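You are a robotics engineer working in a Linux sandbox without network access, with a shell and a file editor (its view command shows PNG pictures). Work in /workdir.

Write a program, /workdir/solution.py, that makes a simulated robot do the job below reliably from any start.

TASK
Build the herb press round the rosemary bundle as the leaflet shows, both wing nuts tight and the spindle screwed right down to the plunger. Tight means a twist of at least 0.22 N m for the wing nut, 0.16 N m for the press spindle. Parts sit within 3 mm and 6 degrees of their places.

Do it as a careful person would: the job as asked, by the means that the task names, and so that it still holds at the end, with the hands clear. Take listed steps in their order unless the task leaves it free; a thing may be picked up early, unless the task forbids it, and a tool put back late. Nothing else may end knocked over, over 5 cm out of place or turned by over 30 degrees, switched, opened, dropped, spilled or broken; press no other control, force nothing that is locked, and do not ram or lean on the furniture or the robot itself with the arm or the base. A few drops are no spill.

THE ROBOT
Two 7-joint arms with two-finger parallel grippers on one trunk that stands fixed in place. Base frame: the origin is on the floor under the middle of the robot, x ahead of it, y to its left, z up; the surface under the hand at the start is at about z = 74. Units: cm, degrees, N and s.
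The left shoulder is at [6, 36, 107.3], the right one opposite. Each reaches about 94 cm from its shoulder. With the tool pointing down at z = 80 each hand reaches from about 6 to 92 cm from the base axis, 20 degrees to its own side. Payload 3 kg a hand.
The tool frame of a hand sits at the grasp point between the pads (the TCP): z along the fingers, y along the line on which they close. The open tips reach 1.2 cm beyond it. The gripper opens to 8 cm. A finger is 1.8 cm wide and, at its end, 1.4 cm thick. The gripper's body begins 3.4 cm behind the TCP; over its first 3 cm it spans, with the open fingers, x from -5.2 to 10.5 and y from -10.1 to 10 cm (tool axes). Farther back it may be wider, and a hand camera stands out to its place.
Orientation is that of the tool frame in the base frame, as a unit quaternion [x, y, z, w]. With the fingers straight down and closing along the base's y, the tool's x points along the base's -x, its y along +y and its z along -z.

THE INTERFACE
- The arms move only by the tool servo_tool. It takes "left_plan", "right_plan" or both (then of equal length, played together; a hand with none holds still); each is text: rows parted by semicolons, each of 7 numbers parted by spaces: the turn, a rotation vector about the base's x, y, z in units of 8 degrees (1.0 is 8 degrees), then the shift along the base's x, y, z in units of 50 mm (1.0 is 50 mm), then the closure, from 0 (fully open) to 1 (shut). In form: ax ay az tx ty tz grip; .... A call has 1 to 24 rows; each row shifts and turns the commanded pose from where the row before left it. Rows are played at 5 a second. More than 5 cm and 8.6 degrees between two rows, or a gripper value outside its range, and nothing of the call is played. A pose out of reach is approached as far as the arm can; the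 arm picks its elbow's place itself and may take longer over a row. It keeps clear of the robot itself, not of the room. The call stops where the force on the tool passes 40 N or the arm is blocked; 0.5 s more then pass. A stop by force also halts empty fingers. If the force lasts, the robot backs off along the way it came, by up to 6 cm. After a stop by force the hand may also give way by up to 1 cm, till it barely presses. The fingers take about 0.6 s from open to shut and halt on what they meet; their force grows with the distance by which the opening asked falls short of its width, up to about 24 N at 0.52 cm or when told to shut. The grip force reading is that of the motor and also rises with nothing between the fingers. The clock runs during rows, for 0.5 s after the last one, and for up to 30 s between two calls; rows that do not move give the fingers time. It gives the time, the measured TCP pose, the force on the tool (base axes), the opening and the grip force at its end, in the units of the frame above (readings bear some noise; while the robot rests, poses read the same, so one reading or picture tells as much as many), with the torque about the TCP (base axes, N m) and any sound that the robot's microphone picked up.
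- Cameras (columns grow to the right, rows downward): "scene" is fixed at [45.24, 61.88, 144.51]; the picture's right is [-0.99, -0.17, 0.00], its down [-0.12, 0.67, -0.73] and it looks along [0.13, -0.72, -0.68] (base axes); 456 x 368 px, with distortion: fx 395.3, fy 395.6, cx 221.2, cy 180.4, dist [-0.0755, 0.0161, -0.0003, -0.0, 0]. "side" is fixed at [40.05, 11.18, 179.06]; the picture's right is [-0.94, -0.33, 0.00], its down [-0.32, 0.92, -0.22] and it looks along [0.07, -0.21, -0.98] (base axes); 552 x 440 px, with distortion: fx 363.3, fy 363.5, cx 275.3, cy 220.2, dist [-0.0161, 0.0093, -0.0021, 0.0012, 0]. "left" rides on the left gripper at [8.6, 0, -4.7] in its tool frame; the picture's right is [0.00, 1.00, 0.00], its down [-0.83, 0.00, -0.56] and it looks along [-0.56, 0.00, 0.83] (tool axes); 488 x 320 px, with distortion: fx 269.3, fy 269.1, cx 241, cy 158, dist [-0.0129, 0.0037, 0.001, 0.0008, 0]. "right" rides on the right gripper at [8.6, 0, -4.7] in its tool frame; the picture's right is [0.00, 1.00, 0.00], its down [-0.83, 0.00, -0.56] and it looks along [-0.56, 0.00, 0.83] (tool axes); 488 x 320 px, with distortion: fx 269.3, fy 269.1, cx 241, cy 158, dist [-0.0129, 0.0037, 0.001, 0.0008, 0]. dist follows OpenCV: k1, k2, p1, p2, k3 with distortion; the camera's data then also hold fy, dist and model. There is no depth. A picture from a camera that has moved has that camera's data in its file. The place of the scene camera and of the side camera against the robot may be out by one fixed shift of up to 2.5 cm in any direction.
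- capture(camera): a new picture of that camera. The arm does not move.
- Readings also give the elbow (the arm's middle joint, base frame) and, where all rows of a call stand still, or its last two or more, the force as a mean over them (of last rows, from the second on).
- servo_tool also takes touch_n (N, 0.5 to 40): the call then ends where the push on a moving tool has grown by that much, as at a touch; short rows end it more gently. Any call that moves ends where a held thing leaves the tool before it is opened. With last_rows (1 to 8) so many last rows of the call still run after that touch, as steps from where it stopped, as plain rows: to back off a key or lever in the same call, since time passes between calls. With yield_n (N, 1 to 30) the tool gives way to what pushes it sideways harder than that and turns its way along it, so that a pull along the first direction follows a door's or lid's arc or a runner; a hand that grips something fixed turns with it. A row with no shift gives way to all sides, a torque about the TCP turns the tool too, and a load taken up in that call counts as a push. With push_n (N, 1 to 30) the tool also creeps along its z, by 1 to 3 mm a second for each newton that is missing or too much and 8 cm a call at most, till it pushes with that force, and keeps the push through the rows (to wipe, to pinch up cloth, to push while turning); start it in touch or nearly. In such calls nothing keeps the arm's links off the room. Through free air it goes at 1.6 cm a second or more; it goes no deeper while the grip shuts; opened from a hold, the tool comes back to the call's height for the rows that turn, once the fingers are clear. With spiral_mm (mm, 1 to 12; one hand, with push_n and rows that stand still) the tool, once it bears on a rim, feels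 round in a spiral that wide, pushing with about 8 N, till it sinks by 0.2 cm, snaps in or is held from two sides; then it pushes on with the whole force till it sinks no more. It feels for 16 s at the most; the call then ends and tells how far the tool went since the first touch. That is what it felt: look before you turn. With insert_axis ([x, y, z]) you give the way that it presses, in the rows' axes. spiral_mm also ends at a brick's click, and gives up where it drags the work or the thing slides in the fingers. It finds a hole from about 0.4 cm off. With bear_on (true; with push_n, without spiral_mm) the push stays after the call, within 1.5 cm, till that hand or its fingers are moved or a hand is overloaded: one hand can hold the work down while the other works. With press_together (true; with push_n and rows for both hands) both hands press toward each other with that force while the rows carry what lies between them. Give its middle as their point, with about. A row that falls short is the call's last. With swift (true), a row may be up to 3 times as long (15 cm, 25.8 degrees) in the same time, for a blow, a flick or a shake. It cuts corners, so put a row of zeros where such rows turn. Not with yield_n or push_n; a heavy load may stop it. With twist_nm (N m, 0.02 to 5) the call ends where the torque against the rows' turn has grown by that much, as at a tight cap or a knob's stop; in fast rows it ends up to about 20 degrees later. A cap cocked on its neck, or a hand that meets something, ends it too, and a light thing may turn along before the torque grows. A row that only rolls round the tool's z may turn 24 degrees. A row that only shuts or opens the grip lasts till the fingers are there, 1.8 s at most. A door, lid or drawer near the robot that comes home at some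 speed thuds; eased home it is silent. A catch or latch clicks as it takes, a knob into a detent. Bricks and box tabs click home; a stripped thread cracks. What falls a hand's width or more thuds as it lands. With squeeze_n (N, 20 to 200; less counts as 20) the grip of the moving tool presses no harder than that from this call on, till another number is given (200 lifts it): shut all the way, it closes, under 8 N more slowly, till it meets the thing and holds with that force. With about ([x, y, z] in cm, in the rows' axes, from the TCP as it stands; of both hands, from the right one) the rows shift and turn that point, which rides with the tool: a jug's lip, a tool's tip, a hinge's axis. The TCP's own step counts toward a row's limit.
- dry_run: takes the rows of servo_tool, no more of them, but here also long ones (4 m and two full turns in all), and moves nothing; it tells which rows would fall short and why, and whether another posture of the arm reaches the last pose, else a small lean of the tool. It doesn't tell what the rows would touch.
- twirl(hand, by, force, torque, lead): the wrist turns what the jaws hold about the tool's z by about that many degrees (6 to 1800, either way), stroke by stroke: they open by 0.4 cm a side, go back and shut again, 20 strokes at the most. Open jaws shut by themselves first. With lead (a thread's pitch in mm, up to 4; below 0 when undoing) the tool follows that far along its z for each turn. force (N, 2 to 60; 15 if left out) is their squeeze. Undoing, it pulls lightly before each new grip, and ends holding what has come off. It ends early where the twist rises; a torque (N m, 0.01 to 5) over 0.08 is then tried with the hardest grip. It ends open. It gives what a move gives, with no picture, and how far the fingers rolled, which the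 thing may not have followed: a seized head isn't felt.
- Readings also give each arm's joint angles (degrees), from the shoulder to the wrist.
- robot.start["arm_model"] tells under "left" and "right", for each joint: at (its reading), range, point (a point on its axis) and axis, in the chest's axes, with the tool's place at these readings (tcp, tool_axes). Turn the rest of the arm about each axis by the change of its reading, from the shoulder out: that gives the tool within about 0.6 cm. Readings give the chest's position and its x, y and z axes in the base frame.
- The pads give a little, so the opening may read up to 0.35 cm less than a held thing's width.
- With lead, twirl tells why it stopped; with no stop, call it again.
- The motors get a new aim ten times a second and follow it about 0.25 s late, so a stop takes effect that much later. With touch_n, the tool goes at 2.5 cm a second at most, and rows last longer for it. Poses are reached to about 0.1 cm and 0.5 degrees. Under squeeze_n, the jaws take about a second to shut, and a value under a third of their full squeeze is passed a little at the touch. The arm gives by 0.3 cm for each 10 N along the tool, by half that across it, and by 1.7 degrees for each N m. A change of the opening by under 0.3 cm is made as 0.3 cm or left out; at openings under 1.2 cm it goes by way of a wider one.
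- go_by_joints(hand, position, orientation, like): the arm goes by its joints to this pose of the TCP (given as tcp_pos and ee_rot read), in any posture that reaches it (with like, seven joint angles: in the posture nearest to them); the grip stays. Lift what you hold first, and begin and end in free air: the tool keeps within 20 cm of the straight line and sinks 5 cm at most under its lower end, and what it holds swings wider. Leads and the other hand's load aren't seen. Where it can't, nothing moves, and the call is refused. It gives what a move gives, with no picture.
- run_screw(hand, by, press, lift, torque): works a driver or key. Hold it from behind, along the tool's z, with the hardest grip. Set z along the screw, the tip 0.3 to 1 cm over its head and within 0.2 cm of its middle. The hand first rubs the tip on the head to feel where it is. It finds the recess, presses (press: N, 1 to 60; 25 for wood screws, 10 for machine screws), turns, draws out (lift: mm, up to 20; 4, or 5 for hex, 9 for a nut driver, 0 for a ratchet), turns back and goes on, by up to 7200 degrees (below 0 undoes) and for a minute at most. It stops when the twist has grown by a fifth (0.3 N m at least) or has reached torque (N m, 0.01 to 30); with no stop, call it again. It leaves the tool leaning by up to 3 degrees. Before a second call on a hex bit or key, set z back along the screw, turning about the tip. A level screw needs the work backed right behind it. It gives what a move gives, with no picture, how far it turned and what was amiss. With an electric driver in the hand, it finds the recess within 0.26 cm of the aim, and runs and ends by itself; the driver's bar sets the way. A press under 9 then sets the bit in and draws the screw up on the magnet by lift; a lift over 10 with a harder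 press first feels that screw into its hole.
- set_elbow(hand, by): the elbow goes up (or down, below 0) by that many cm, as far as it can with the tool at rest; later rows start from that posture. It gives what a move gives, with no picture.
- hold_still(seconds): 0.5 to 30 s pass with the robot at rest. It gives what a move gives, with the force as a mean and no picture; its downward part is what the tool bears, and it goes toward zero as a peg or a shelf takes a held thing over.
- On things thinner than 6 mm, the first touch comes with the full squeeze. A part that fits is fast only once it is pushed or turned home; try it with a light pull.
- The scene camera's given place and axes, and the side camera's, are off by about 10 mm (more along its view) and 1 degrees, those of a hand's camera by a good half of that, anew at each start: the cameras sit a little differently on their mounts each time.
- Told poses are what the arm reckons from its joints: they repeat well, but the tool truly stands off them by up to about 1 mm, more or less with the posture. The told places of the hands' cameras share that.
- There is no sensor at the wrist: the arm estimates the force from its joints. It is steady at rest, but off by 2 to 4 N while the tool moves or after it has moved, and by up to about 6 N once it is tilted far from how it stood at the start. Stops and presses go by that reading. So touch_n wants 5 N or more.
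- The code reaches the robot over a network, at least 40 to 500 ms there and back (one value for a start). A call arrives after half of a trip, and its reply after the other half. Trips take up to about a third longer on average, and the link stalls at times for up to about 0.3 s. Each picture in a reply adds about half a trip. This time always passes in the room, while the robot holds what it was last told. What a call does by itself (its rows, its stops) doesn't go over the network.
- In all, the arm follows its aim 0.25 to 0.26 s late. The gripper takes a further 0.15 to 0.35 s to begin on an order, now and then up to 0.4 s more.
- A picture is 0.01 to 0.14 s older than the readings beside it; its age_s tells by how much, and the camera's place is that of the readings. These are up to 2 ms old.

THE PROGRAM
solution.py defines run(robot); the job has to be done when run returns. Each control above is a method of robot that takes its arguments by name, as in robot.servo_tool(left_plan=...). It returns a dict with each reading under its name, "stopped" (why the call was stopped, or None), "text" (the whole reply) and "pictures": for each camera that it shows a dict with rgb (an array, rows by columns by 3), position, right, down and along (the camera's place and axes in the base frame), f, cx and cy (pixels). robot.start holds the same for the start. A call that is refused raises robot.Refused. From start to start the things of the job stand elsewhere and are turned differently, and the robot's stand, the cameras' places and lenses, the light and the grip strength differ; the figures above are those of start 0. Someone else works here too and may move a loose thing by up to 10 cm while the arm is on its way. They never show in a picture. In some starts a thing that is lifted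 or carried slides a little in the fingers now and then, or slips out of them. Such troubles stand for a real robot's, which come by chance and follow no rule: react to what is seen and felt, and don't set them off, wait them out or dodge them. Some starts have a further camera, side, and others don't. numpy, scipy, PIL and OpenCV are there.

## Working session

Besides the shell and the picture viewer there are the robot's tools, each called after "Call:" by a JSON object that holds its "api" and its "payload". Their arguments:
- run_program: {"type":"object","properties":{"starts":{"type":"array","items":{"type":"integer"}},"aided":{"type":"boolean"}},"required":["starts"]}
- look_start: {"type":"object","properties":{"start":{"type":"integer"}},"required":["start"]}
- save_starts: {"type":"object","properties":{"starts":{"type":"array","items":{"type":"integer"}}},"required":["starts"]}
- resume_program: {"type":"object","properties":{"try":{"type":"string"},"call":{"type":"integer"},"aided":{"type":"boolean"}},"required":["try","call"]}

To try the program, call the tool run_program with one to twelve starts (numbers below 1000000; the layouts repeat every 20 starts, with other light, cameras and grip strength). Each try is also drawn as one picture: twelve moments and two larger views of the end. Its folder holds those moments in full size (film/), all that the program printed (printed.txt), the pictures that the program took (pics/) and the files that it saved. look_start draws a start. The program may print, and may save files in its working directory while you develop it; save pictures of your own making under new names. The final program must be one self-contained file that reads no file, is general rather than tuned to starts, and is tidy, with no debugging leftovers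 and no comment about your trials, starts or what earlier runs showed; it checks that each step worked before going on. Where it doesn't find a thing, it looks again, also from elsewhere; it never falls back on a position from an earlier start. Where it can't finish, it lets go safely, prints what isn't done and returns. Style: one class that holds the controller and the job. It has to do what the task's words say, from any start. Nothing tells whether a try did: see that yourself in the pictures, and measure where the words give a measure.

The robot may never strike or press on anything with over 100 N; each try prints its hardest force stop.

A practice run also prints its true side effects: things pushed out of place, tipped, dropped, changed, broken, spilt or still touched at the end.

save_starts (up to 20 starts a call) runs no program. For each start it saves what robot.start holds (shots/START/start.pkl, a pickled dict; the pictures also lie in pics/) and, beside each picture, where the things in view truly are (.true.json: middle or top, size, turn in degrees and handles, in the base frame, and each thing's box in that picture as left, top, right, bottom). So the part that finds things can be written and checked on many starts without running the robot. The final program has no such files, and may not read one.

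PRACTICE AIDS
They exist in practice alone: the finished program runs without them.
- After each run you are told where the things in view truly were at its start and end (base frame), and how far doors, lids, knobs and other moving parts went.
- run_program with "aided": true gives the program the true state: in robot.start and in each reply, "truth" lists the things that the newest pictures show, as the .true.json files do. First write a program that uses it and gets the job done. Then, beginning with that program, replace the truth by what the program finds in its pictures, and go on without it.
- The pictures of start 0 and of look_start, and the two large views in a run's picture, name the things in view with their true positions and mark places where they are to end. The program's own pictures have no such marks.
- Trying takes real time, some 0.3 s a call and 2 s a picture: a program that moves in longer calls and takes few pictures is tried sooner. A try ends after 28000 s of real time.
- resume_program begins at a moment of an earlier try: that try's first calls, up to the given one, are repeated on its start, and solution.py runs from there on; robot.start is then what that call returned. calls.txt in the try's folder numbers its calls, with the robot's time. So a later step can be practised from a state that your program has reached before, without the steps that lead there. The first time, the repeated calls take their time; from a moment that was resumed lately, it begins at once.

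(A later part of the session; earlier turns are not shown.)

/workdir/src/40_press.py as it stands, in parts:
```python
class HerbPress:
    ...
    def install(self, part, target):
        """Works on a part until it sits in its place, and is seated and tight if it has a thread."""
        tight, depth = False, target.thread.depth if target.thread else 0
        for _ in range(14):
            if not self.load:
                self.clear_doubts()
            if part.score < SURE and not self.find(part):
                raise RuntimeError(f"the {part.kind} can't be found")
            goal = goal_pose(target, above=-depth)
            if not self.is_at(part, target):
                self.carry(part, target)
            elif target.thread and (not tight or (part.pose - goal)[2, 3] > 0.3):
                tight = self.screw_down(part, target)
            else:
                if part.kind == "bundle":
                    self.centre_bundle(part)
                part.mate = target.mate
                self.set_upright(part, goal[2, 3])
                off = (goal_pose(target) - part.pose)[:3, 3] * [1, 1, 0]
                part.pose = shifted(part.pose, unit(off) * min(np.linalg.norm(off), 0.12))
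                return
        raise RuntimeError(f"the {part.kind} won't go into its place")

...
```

```bash
cd /workdir && sed -i 's/        for _ in range(14):/        for _ in range(18):/' src/40_press.py && grep -n "range(18)" src/40_press.py && python build.py 'src/*.py' && cp -r src src_043 && wc -l solution.py && awk 'length>130' solution.py | wc -l && grep -nE "open\(|pickle|truth|LOG|print\(" solution.py; python -m pyflakes solution.py 2>&1 | head; python -c "import solution; print(solution.run)"; md5sum solution.py
```

```text
688:        for _ in range(18):
1802 solution.py
0
1798:            print(f"Stopped: {trouble}.")
1800:        print(f"Not fitted: {', '.join(press.undone)}.")
1802:        print("The press is built, with both wing nuts and the spindle tight.")
python3.13: No module named pyflakes
<function run at 0x7f9280f1bb00>
7a56aef75d358afa9370cedba1e16cbc  solution.py
```

Call:
{"api": "run_program", "payload": {"starts": [1000,1001,1002,1003,1004,1005,1006,1007,1008,1009,1010,1011], "aided": false}}

```text
start 1000: the program ran to its end; ended at 1192 s after 531 calls; force stops 3, the hardest at 40 N; side effects: none; picture: runs/043_start1000/film.png
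truly, at the start (base frame, cm): press base middle [67.1, -14.5, 81.5], turned 77.0 degrees; drip pan middle [47.1, 20.8, 76.4], turned -82.0 degrees; drain disc middle [72.7, 10.5, 75.8], turned 24.0 degrees; sieve tube middle [60.8, 27.9, 77.8], turned 63.0 degrees; rosemary bundle middle [69.9, 19.7, 77.3], turned 152.0 degrees; red plunger middle [63.9, 8.5, 76.5], turned -78.0 degrees; wooden crossbar middle [49.8, -44.9, 75.7], turned -86.0 degrees; black sleeve middle [67.2, -35.6, 80.3], turned -86.0 degrees; black sleeve middle [67.7, -42.6, 80.3], turned -86.0 degrees; wing nut middle [61.2, -33.8, 75.6], turned -163.0 degrees; wing nut middle [61.7, -42.4, 75.6], turned 18.0 degrees; press spindle middle [77.1, -46.2, 76.0], turned 22.0 degrees; parts board middle [59.1, 16.7, 74.4], turned -78.0 degrees; parts board middle [60.8, -45.1, 76.1], turned -86.0 degrees
truly, at the end (base frame, cm): press base middle [66.2, -12.9, 81.5], turned 74.0 degrees; drip pan middle [66.2, -12.9, 77.2], turned -101.0 degrees; drain disc middle [66.3, -12.9, 77.0], turned -16.0 degrees; sieve tube middle [66.4, -12.9, 80.2], turned 56.0 degrees; rosemary bundle middle [66.3, -12.9, 79.7], turned 151.0 degrees; red plunger middle [66.4, -12.9, 83.9], turned -49.0 degrees; wooden crossbar middle [66.2, -12.9, 87.5], turned -106.0 degrees; black sleeve middle [64.1, -20.4, 81.1], turned -83.0 degrees; black sleeve middle [68.3, -5.4, 81.1], turned -85.0 degrees; wing nut middle [64.1, -20.4, 89.1], turned -71.0 degrees; wing nut middle [68.2, -5.3, 89.1], turned 117.0 degrees; press spindle middle [66.2, -12.9, 89.8], turned 123.0 degrees; parts board middle [60.8, -45.1, 76.1], turned -86.0 degrees; folded teal t-shirt middle [65.3, 59.6, 76.9], turned -89.0 degrees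; folded grey t-shirt middle [67.0, 60.1, 74.9], turned -91.0 degrees
The press is built, with both wing nuts and the spindle tight.

start 1001: the program ran to its end; ended at 991 s after 525 calls; force stops 0; side effects: none; picture: runs/043_start1001/film.png
truly, at the start (base frame, cm): press base middle [58.7, -4.3, 81.5], turned 26.0 degrees; drip pan middle [47.9, 17.8, 76.3], turned -180.0 degrees; drain disc middle [48.4, 32.4, 75.8], turned 139.0 degrees; sieve tube middle [69.6, 33.8, 77.8], turned 16.0 degrees; rosemary bundle middle [70.9, 23.8, 77.3], turned -93.0 degrees; red plunger middle [59.9, 18.6, 76.5], turned 42.0 degrees; wooden crossbar middle [51.7, -36.8, 75.7], turned -96.0 degrees; black sleeve middle [67.5, -26.9, 80.3], turned -91.0 degrees; black sleeve middle [67.3, -33.9, 80.3], turned -91.0 degrees; wing nut middle [58.9, -24.6, 75.6], turned -85.0 degrees; wing nut middle [60.7, -37.1, 75.6], turned -37.0 degrees; press spindle middle [71.1, -41.0, 76.4], turned 0.0 degrees; parts board middle [60.3, -35.8, 76.1], turned -91.0 degrees; parts board middle [58.8, 31.5, 74.4], turned -94.0 degrees
truly, at the end (base frame, cm): press base middle [58.7, -4.3, 81.5], turned 26.0 degrees; drip pan middle [58.7, -4.3, 77.2], turned 93.0 degrees; drain disc middle [58.8, -4.3, 77.0], turned 70.0 degrees; sieve tube middle [58.7, -4.4, 80.2], turned 55.0 degrees; rosemary bundle middle [58.8, -4.3, 79.7], turned -60.0 degrees; red plunger middle [58.7, -4.3, 83.9], turned 79.0 degrees; wooden crossbar middle [58.8, -4.3, 87.5], turned -154.0 degrees; black sleeve middle [51.7, -7.8, 81.1], turned -95.0 degrees; black sleeve middle [65.7, -0.9, 81.1], turned -99.0 degrees; wing nut middle [51.7, -7.8, 89.1], turned 117.0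 degrees; wing nut middle [65.7, -0.9, 89.1], turned -84.0 degrees; press spindle middle [58.8, -4.3, 89.8], turned 56.0 degrees; parts board middle [60.3, -36.4, 76.1], turned -91.0 degrees; parts board middle [58.8, 31.5, 74.4], turned -94.0 degrees; folded teal t-shirt middle [65.4, 69.6, 76.9], turned -89.0 degrees; folded grey t-shirt middle [67.1, 70.1, 74.9], turned -91.0 degrees
The press is built, with both wing nuts and the spindle tight.

start 1002: the program ran to its end; ended at 1015 s after 535 calls; force stops 0; side effects: none; picture: runs/043_start1002/film.png
truly, at the start (base frame, cm): press base middle [59.2, 6.9, 81.5], turned -162.0 degrees; drip pan middle [41.6, 32.2, 76.4], turned 89.0 degrees; drain disc middle [61.1, 45.4, 75.8], turned 11.0 degrees; sieve tube middle [52.5, 36.2, 77.8], turned -72.0 degrees; rosemary bundle middle [61.4, 36.2, 77.3], turned -134.0 degrees; red plunger middle [61.3, 27.1, 76.5], turned 116.0 degrees; wooden crossbar middle [44.9, -23.6, 75.7], turned 104.0 degrees; black sleeve middle [63.3, -22.1, 80.3], turned -99.0 degrees; black sleeve middle [62.2, -29.0, 80.3], turned -99.0 degrees; wing nut middle [54.5, -18.1, 75.6], turned -127.0 degrees; wing nut middle [56.0, -29.4, 75.6], turned -130.0 degrees; press spindle middle [72.4, -31.3, 75.9], turned 174.0 degrees; parts board middle [55.0, -29.9, 76.1], turned -99.0 degrees; parts board middle [51.7, 36.3, 74.4], turned -90.0 degrees; leaflet middle [87.5, 0.2, 87.3], turned -93.0 degrees
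truly, at the end (base frame, cm): press base middle [59.2, 6.9, 81.5], turned -161.0 degrees; drip pan middle [59.2, 7.0, 77.2], turned 87.0 degrees; drain disc middle [59.2, 7.0, 77.0], turned -30.0 degrees; sieve tube middle [59.1, 7.0, 80.2], turned -54.0 degrees; rosemary bundle middle [59.3, 7.0, 79.7], turned -112.0 degrees; red plunger middle [59.1, 7.1, 83.9], turned 125.0 degrees; wooden crossbar middle [59.2, 7.0, 87.5], turned 18.0 degrees; black sleeve middle [66.6, 9.4, 81.1], turned -94.0 degrees; black sleeve middle [51.8, 4.4, 81.1], turned -99.0 degrees; wing nut middle [66.6, 9.4, 89.1], turned 93.0 degrees; wing nut middle [51.8, 4.4, 89.1], turned 86.0 degrees; press spindle middle [59.2, 7.0, 89.8], turned 143.0 degrees; parts board middle [51.7, 36.3, 74.4], turned -90.0 degrees; parts board middle [55.1, -29.9, 76.1], turned -99.0 degrees; folded teal t-shirt middle [60.3, 74.6, 76.9], turned -89.0 degrees; folded grey t-shirt middle [62.0, 75.1, 74.9], turned -91.0 degrees
The press is built, with both wing nuts and the spindle tight.

start 1003: the program ran to its end; ended at 998 s after 547 calls; force stops 0; side effects: none; picture: runs/043_start1003/film.png
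truly, at the start (base frame, cm): press base middle [76.7, 2.9, 81.5], turned -10.0 degrees; drip pan middle [59.7, 23.2, 76.4], turned 114.0 degrees; drain disc middle [86.0, 33.1, 75.8], turned 88.0 degrees; sieve tube middle [75.1, 42.2, 77.8], turned 31.0 degrees; rosemary bundle middle [76.0, 29.1, 77.3], turned -55.0 degrees; red plunger middle [75.8, 19.2, 76.5], turned 97.0 degrees; wooden crossbar middle [69.4, -38.9, 75.7], turned -58.0 degrees; black sleeve middle [81.0, -17.8, 80.3], turned -92.0 degrees; black sleeve middle [80.7, -24.8, 80.3], turned -92.0 degrees; wing nut middle [70.1, -13.3, 75.6], turned -171.0 degrees; wing nut middle [72.8, -22.9, 75.6], turned -155.0 degrees; press spindle middle [85.0, -28.8, 76.4], turned 89.0 degrees; parts board middle [74.7, 31.9, 74.4], turned -96.0 degrees; parts board middle [73.6, -26.5, 76.1], turned -92.0 degrees
truly, at the end (base frame, cm): press base middle [67.4, 1.6, 81.5], turned -21.0 degrees; drip pan middle [67.4, 1.7, 77.2], turned 123.0 degrees; drain disc middle [67.5, 1.7, 77.0], turned 103.0 degrees; sieve tube middle [67.5, 1.8, 80.2], turned 14.0 degrees; rosemary bundle middle [67.5, 1.8, 79.7], turned -58.0 degrees; red plunger middle [67.4, 1.8, 83.9], turned 100.0 degrees; wooden crossbar middle [67.4, 1.6, 87.5], turned -21.0 degrees; black sleeve middle [60.1, 4.5, 81.1], turned -96.0 degrees; black sleeve middle [74.7, -1.2, 81.1], turned -100.0 degrees; wing nut middle [74.6, -1.3, 89.4], turned -40.0 degrees; wing nut middle [60.1, 4.4, 89.1], turned -93.0 degrees; press spindle middle [67.4, 1.6, 89.8], turned -24.0 degrees; parts board middle [74.7, 31.9, 74.4], turned -96.0 degrees
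The press is built, with both wing nuts and the spindle tight.

start 1004: the program ran to its end; ended at 1039 s after 550 calls; force stops 0; side effects: none; picture: runs/043_start1004/film.png
truly, at the start (base frame, cm): press base middle [62.2, -6.2, 81.5], turned 150.0 degrees; drip pan middle [51.2, 19.8, 76.4], turned -177.0 degrees; drain disc middle [57.3, 36.3, 75.8], turned 94.0 degrees; sieve tube middle [75.1, 29.3, 77.8], turned 31.0 degrees; rosemary bundle middle [77.6, 18.3, 77.3], turned 33.0 degrees; red plunger middle [66.4, 12.1, 76.5], turned 166.0 degrees; wooden crossbar middle [50.0, -40.0, 75.6], turned 75.0 degrees; black sleeve middle [73.8, -32.7, 80.3], turned -94.0 degrees; black sleeve middle [73.3, -39.6, 80.3], turned -94.0 degrees; wing nut middle [62.5, -29.5, 75.6], turned 64.0 degrees; wing nut middle [66.9, -43.2, 75.6], turned -151.0 degrees; press spindle middle [72.9, -52.8, 76.2], turned -155.0 degrees; parts board middle [66.2, -41.2, 76.1], turned -94.0 degrees; parts board middle [63.2, 24.9, 74.4], turned -89.0 degrees
truly, at the end (base frame, cm): press base middle [62.2, -6.2, 81.5], turned 150.0 degrees; drip pan middle [62.2, -6.2, 77.2], turned -157.0 degrees; drain disc middle [62.1, -6.2, 77.0], turned 102.0 degrees; sieve tube middle [62.0, -6.2, 80.2], turned 8.0 degrees; rosemary bundle middle [62.2, -6.2, 79.7], turned 13.0 degrees; red plunger middle [62.1, -6.2, 83.9], turned -178.0 degrees; wooden crossbar middle [62.1, -6.2, 87.5], turned 150.0 degrees; black sleeve middle [55.4, -2.3, 81.1], turned -92.0 degrees; black sleeve middle [68.9, -10.0, 81.1], turned -94.0 degrees; wing nut middle [69.0, -10.1, 89.1], turned 96.0 degrees; wing nut middle [55.4, -2.3, 89.1], turned 99.0 degrees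; press spindle middle [62.1, -6.2, 89.8], turned -90.0 degrees; parts board middle [66.6, -40.9, 76.1], turned -94.0 degrees; folded teal t-shirt middle [70.3, 64.6, 76.9], turned -89.0 degrees; parts board middle [63.1, 24.9, 74.4], turned -90.0 degrees; folded grey t-shirt middle [72.0, 65.1, 74.9], turned -91.0 degrees
The press is built, with both wing nuts and the spindle tight.

start 1005: the program ran to its end; ended at 1172 s after 517 calls; force stops 0; side effects: none; picture: runs/043_start1005/film.png
truly, at the start (base frame, cm): press base middle [58.5, -14.3, 81.5], turned 140.0 degrees; drip pan middle [47.6, 12.4, 76.4], turned 35.0 degrees; drain disc middle [54.7, 24.3, 75.8], turned -149.0 degrees; sieve tube middle [64.5, 20.7, 77.8], turned -66.0 degrees; rosemary bundle middle [61.5, 13.8, 77.3], turned -102.0 degrees; red plunger middle [62.0, 4.2, 76.5], turned 59.0 degrees; wooden crossbar middle [47.7, -45.8, 75.7], turned 88.0 degrees; black sleeve middle [67.1, -32.7, 80.3], turned -87.0 degrees; black sleeve middle [67.5, -39.7, 80.3], turned -87.0 degrees; wing nut middle [54.7, -39.6, 75.6], turned -101.0 degrees; wing nut middle [58.1, -41.8, 75.9], turned -87.0 degrees; press spindle middle [65.9, -56.1, 76.0], turned -27.0 degrees; parts board middle [60.7, -42.1, 76.1], turned -87.0 degrees; parts board middle [58.8, 15.4, 74.4], turned -102.0 degrees
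truly, at the end (base frame, cm): press base middle [58.5, -14.3, 81.5], turned 140.0 degrees; drip pan middle [58.5, -14.2, 77.2], turned 27.0 degrees; drain disc middle [58.5, -14.3, 77.0], turned -157.0 degrees; sieve tube middle [58.4, -14.3, 80.2], turned -92.0 degrees; rosemary bundle middle [58.4, -14.2, 79.7], turned -122.0 degrees; red plunger middle [58.4, -14.3, 83.9], turned 97.0 degrees; wooden crossbar middle [58.6, -14.3, 87.5], turned 140.0 degrees; black sleeve middle [52.4, -9.3, 81.1], turned -80.0 degrees; black sleeve middle [64.5, -19.3, 81.1], turned -80.0 degrees; wing nut middle [52.5, -9.3, 89.1], turned -73.0 degrees; wing nut middle [64.5, -19.3, 89.1], turned -91.0 degrees; press spindle middle [58.6, -14.3, 89.8], turned 84.0 degrees; parts board middle [60.7, -42.1, 76.1], turned -87.0 degrees; folded teal t-shirt middle [65.4, 59.6, 76.9], turned -89.0 degrees; folded grey t-shirt middle [67.1, 60.1, 74.9], turned -91.0 degrees
The press is built, with both wing nuts and the spindle tight.

start 1006: the program ran to its end; ended at 1080 s after 570 calls; force stops 0; side effects: none; picture: runs/043_start1006/film.png
truly, at the start (base frame, cm): press base middle [71.8, -2.2, 81.5], turned 108.0 degrees; drip pan middle [57.2, 23.2, 76.4], turned 96.0 degrees; drain disc middle [53.4, 40.1, 75.7], turned -138.0 degrees; sieve tube middle [54.3, 12.6, 77.5], turned -79.0 degrees; rosemary bundle middle [79.1, 30.3, 77.3], turned 176.0 degrees; red plunger middle [79.1, 19.4, 76.5], turned -163.0 degrees; wooden crossbar middle [59.4, -37.8, 75.7], turned 115.0 degrees; black sleeve middle [75.5, -22.1, 80.3], turned -80.0 degrees; black sleeve middle [76.7, -29.0, 80.3], turned -80.0 degrees; wing nut middle [62.1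, -22.3, 75.6], turned -58.0 degrees; wing nut middle [67.6, -32.1, 75.9], turned -80.0 degrees; press spindle middle [69.8, -40.8, 76.4], turned 114.0 degrees; parts board middle [69.1, 26.7, 74.4], turned -89.0 degrees; parts board middle [70.2, -32.2, 76.1], turned -80.0 degrees
truly, at the end (base frame, cm): press base middle [71.8, -2.2, 81.5], turned 108.0 degrees; drip pan middle [71.7, -2.2, 77.2], turned 113.0 degrees; drain disc middle [71.7, -2.1, 77.0], turned -143.0 degrees; sieve tube middle [71.7, -2.0, 80.2], turned -125.0 degrees; rosemary bundle middle [71.8, -2.2, 79.7], turned -149.0 degrees; red plunger middle [71.7, -2.1, 83.9], turned -144.0 degrees; wooden crossbar middle [71.8, -2.3, 87.5], turned 108.0 degrees; black sleeve middle [74.2, -9.7, 81.1], turned -79.0 degrees; black sleeve middle [69.4, 5.1, 81.1], turned -85.0 degrees; wing nut middle [69.3, 5.2, 89.1], turned 95.0 degrees; wing nut middle [74.2, -9.7, 89.1], turned -88.0 degrees; press spindle middle [71.8, -2.3, 89.8], turned 123.0 degrees; parts board middle [70.4, -32.4, 76.1], turned -80.0 degrees; parts board middle [69.1, 26.7, 74.4], turned -89.0 degrees
The press is built, with both wing nuts and the spindle tight.

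start 1007: the program ran to its end; ended at 1153 s after 620 calls; force stops 0; side effects: none; picture: runs/043_start1007/film.png
truly, at the start (base frame, cm): press base middle [70.0, 1.4, 81.5], turned -156.0 degrees; drip pan middle [57.9, 27.9, 76.4], turned 33.0 degrees; drain disc middle [77.1, 35.9, 75.8], turned 119.0 degrees; sieve tube middle [83.6, 24.0, 77.8], turned 109.0 degrees; rosemary bundle middle [73.5, 24.4, 77.3], turned 87.0 degrees; red plunger middle [74.2, 18.5, 76.5], turned -91.0 degrees; wooden crossbar middle [59.4, -30.6, 75.7], turned 98.0 degrees; black sleeve middle [76.9, -16.3, 80.3], turned -84.0 degrees; black sleeve middle [77.7, -23.2, 80.3], turned -84.0 degrees; wing nut middle [65.5, -12.7, 75.6], turned -63.0 degrees; wing nut middle [68.6, -19.0, 75.6], turned 124.0 degrees; press spindle middle [76.8, -37.0, 76.4], turned 126.0 degrees; parts board middle [71.3, 27.5, 74.4], turned -91.0 degrees; parts board middle [70.9, -26.0, 76.1], turned -84.0 degrees
truly, at the end (base frame, cm): press base middle [64.8, 2.8, 81.5], turned -147.0 degrees; drip pan middle [64.9, 2.8, 77.2], turned -58.0 degrees; drain disc middle [64.9, 2.9, 77.0], turned -180.0 degrees; sieve tube middle [64.9, 2.8, 80.2], turned 109.0 degrees; rosemary bundle middle [64.9, 2.8, 79.7], turned 45.0 degrees; red plunger middle [64.9, 2.8, 83.9], turned -115.0 degrees; wooden crossbar middle [64.8, 2.8, 87.5], turned 33.0 degrees; black sleeve middle [71.4, 7.1, 81.1], turned -111.0 degrees; black sleeve middle [58.2, -1.4, 81.1], turned -76.0 degrees; wing nut middle [71.4, 7.0, 89.1], turned 125.0 degrees; wing nut middle [58.2, -1.4, 89.1], turned 93.0 degrees; press spindle middle [64.8, 2.8, 89.8], turned 77.0 degrees; parts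 board middle [71.3, 27.5, 74.4], turned -91.0 degrees
The press is built, with both wing nuts and the spindle tight.

start 1008: the program ran to its end; ended at 1167 s after 523 calls; force stops 0; side effects: none; picture: runs/043_start1008/film.png
truly, at the start (base frame, cm): press base middle [62.9, -7.2, 81.5], turned 143.0 degrees; drip pan middle [61.3, 20.4, 76.4], turned 158.0 degrees; drain disc middle [74.8, 29.7, 75.8], turned -2.0 degrees; sieve tube middle [53.6, 35.9, 77.8], turned 94.0 degrees; rosemary bundle middle [71.6, 17.5, 77.3], turned 15.0 degrees; red plunger middle [64.8, 9.4, 76.5], turned -8.0 degrees; wooden crossbar middle [80.1, -42.0, 75.7], turned -69.0 degrees; black sleeve middle [70.8, -30.0, 80.3], turned -84.0 degrees; black sleeve middle [71.6, -36.9, 80.3], turned -84.0 degrees; wing nut middle [51.6, -31.6, 75.6], turned -86.0 degrees; wing nut middle [61.1, -46.4, 75.6], turned 7.0 degrees; press spindle middle [71.0, -49.5, 76.4], turned 127.0 degrees; parts board middle [64.9, -39.7, 76.1], turned -84.0 degrees; parts board middle [64.6, 22.2, 74.4], turned -100.0 degrees
truly, at the end (base frame, cm): press base middle [62.9, -7.2, 81.5], turned 143.0 degrees; drip pan middle [62.9, -7.2, 77.2], turned 168.0 degrees; drain disc middle [62.9, -7.2, 77.0], turned -10.0 degrees; sieve tube middle [62.9, -7.2, 80.2], turned 57.0 degrees; rosemary bundle middle [63.0, -7.3, 79.7], turned -6.0 degrees; red plunger middle [62.9, -7.2, 83.9], turned -6.0 degrees; wooden crossbar middle [63.0, -7.3, 87.5], turned -37.0 degrees; black sleeve middle [69.1, -12.0, 81.1], turned -85.0 degrees; black sleeve middle [56.7, -2.5, 81.1], turned -81.0 degrees; wing nut middle [56.7, -2.5, 89.1], turned -54.0 degrees;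 wing nut middle [69.1, -12.0, 89.1], turned -81.0 degrees; press spindle middle [63.0, -7.3, 89.8], turned -156.0 degrees; parts board middle [65.2, -39.6, 76.1], turned -83.0 degrees; folded teal t-shirt middle [70.3, 64.6, 76.9], turned -89.0 degrees; parts board middle [64.6, 22.2, 74.4], turned -100.0 degrees
The press is built, with both wing nuts and the spindle tight.

start 1009: the program ran to its end; ended at 1010 s after 516 calls; force stops 0; side effects: none; picture: runs/043_start1009/film.png
truly, at the start (base frame, cm): press base middle [54.9, -4.1, 81.5], turned -156.0 degrees; drip pan middle [61.8, 15.9, 76.4], turned -178.0 degrees; drain disc middle [71.7, 31.7, 75.8], turned -24.0 degrees; sieve tube middle [66.6, 42.7, 77.5], turned -143.0 degrees; rosemary bundle middle [64.3, 26.7, 77.3], turned -88.0 degrees; red plunger middle [71.5, 22.7, 76.5], turned -168.0 degrees; wooden crossbar middle [50.6, -28.2, 75.7], turned -97.0 degrees; black sleeve middle [68.6, -23.6, 80.3], turned -92.0 degrees; black sleeve middle [68.4, -30.6, 80.3], turned -92.0 degrees; wing nut middle [57.2, -20.4, 75.6], turned 17.0 degrees; wing nut middle [61.9, -36.8, 75.6], turned -136.0 degrees; press spindle middle [68.6, -40.0, 76.4], turned -89.0 degrees; parts board middle [61.3, 27.6, 74.4], turned -88.0 degrees; parts board middle [61.4, -32.5, 76.1], turned -92.0 degrees
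truly, at the end (base frame, cm): press base middle [54.8, -4.1, 81.5], turned -156.0 degrees; drip pan middle [54.9, -4.2, 77.2], turned 130.0 degrees; drain disc middle [54.9, -4.2, 77.0], turned -48.0 degrees; sieve tube middle [54.9, -4.2, 80.2], turned -130.0 degrees; rosemary bundle middle [54.9, -4.1, 79.7], turned -53.0 degrees; red plunger middle [55.0, -4.2, 83.9], turned 146.0 degrees; wooden crossbar middle [54.9, -4.2, 87.5], turned -156.0 degrees; black sleeve middle [47.7, -7.4, 81.1], turned -91.0 degrees; black sleeve middle [62.0, -0.9, 81.1], turned -92.0 degrees; wing nut middle [47.7, -7.3, 89.1], turned -97.0 degrees; wing nut middle [62.0, -1.0, 89.1], turned -51.0 degrees; press spindle middle [54.9, -4.2, 89.8], turned 63.0 degrees; parts board middle [61.4, -32.4, 76.1], turned -92.0 degrees; parts board middle [61.3, 27.6, 74.4], turned -88.0 degrees; folded teal t-shirt middle [65.3, 69.6, 76.9], turned -89.0 degrees; folded grey t-shirt middle [67.0, 70.1, 74.9], turned -91.0 degrees
The press is built, with both wing nuts and the spindle tight.

start 1010: the program ran to its end; ended at 1100 s after 581 calls; force stops 0; side effects: none; picture: runs/043_start1010/film.png
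truly, at the start (base frame, cm): press base middle [81.1, -12.3, 81.5], turned -16.0 degrees; drip pan middle [60.4, 3.5, 76.4], turned -9.0 degrees; drain disc middle [82.7, 23.8, 75.8], turned -108.0 degrees; sieve tube middle [72.2, 26.3, 77.8], turned -169.0 degrees; rosemary bundle middle [77.7, 9.7, 77.3], turned 92.0 degrees; red plunger middle [84.1, 4.2, 76.5], turned 149.0 degrees; wooden crossbar middle [65.9, -38.3, 75.7], turned -89.0 degrees; black sleeve middle [83.8, -30.1, 80.3], turned -89.0 degrees; black sleeve middle [83.9, -37.1, 80.3], turned -89.0 degrees; wing nut middle [79.1, -31.2, 75.6], turned -142.0 degrees; wing nut middle [78.3, -35.7, 75.6], turned 174.0 degrees; press spindle middle [85.4, -42.9, 76.4], turned 143.0 degrees; parts board middle [72.8, 13.5, 74.4], turned -93.0 degrees; parts board middle [76.9, -39.2, 76.1], turned -89.0 degrees
truly, at the end (base frame, cm): press base middle [65.2, -14.4, 81.5], turned -31.0 degrees; drip pan middle [65.3, -14.3, 77.2], turned 48.0 degrees; drain disc middle [65.3, -14.3, 77.0], turned -69.0 degrees; sieve tube middle [65.3, -14.3, 80.2], turned -177.0 degrees; rosemary bundle middle [65.3, -14.2, 79.7], turned 71.0 degrees; red plunger middle [65.3, -14.3, 83.9], turned -172.0 degrees; wooden crossbar middle [65.2, -14.3, 87.5], turned -30.0 degrees; black sleeve middle [72.0, -18.3, 81.1], turned -84.0 degrees; black sleeve middle [58.5, -10.3, 81.1], turned -83.0 degrees; wing nut middle [71.9, -18.3, 89.1], turned -94.0 degrees; wing nut middle [58.5, -10.4, 89.1], turned -90.0 degrees; press spindle middle [65.2, -14.3, 89.8], turned 147.0 degrees; parts board middle [76.8, -39.1, 76.1], turned -90.0 degrees
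The press is built, with both wing nuts and the spindle tight.

start 1011: the program ran to its end; ended at 1112 s after 577 calls; force stops 0; side effects: none; picture: runs/043_start1011/film.png
truly, at the start (base frame, cm): press base middle [63.8, 2.8, 81.5], turned -89.0 degrees; drip pan middle [45.1, 26.7, 76.4], turned -115.0 degrees; drain disc middle [60.1, 26.6, 75.8], turned -75.0 degrees; sieve tube middle [66.2, 45.3, 77.8], turned 89.0 degrees; rosemary bundle middle [69.1, 28.7, 77.3], turned -15.0 degrees; red plunger middle [72.6, 17.8, 76.2], turned 137.0 degrees; wooden crossbar middle [46.8, -37.0, 75.7], turned 130.0 degrees; black sleeve middle [65.8, -20.6, 80.3], turned -87.0 degrees; black sleeve middle [66.2, -27.6, 80.3], turned -87.0 degrees; wing nut middle [53.6, -23.5, 75.6], turned 167.0 degrees; wing nut middle [59.4, -30.7, 75.6], turned 148.0 degrees; press spindle middle [69.7, -35.3, 76.4], turned 118.0 degrees; parts board middle [59.4, -30.0, 76.1], turned -87.0 degrees; parts board middle [57.7, 32.8, 74.4], turned -92.0 degrees
truly, at the end (base frame, cm): press base middle [63.8, 2.8, 81.5], turned -89.0 degrees; drip pan middle [63.9, 2.8, 77.2], turned -127.0 degrees; drain disc middle [63.9, 2.8, 77.0], turned -101.0 degrees; sieve tube middle [63.9, 2.8, 80.2], turned 86.0 degrees; rosemary bundle middle [63.9, 2.9, 79.7], turned -12.0 degrees; red plunger middle [63.9, 2.8, 83.9], turned 151.0 degrees; wooden crossbar middle [63.9, 2.8, 87.5], turned 91.0 degrees; black sleeve middle [64.0, -5.0, 81.1], turned -90.0 degrees; black sleeve middle [63.8, 10.6, 81.1], turned -80.0 degrees; wing nut middle [63.7, 10.6, 89.1], turned -50.0 degrees; wing nut middle [63.9, -5.0, 89.1], turned -54.0 degrees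; press spindle middle [63.9, 2.8, 89.8], turned 103.0 degrees; parts board middle [57.7, 32.8, 74.4], turned -92.0 degrees; parts board middle [59.2, -29.9, 76.1], turned -86.0 degrees; folded teal t-shirt middle [65.4, 74.6, 76.9], turned -89.0 degrees; folded grey t-shirt middle [67.1, 75.1, 74.9], turned -91.0 degrees
The press is built, with both wing nuts and the spindle tight.
```

```bash
cd /workdir && ls runs | tail -15 && ls runs/043_start1003 && cat runs/043_start1003/printed.txt | tail -20 && wc -l runs/043_start1003/calls.txt && ls runs/043_start1003/pics | wc -l
```

```text
042_start442
042_start446
042_start447
043_start1000
043_start1001
043_start1002
043_start1003
043_start1004
043_start1005
043_start1006
043_start1007
043_start1008
043_start1009
043_start1010
043_start1011
calls.txt
film
film.png
pics
printed.txt
solution.py
The press is built, with both wing nuts and the spindle tight.
547 runs/043_start1003/calls.txt
216
```

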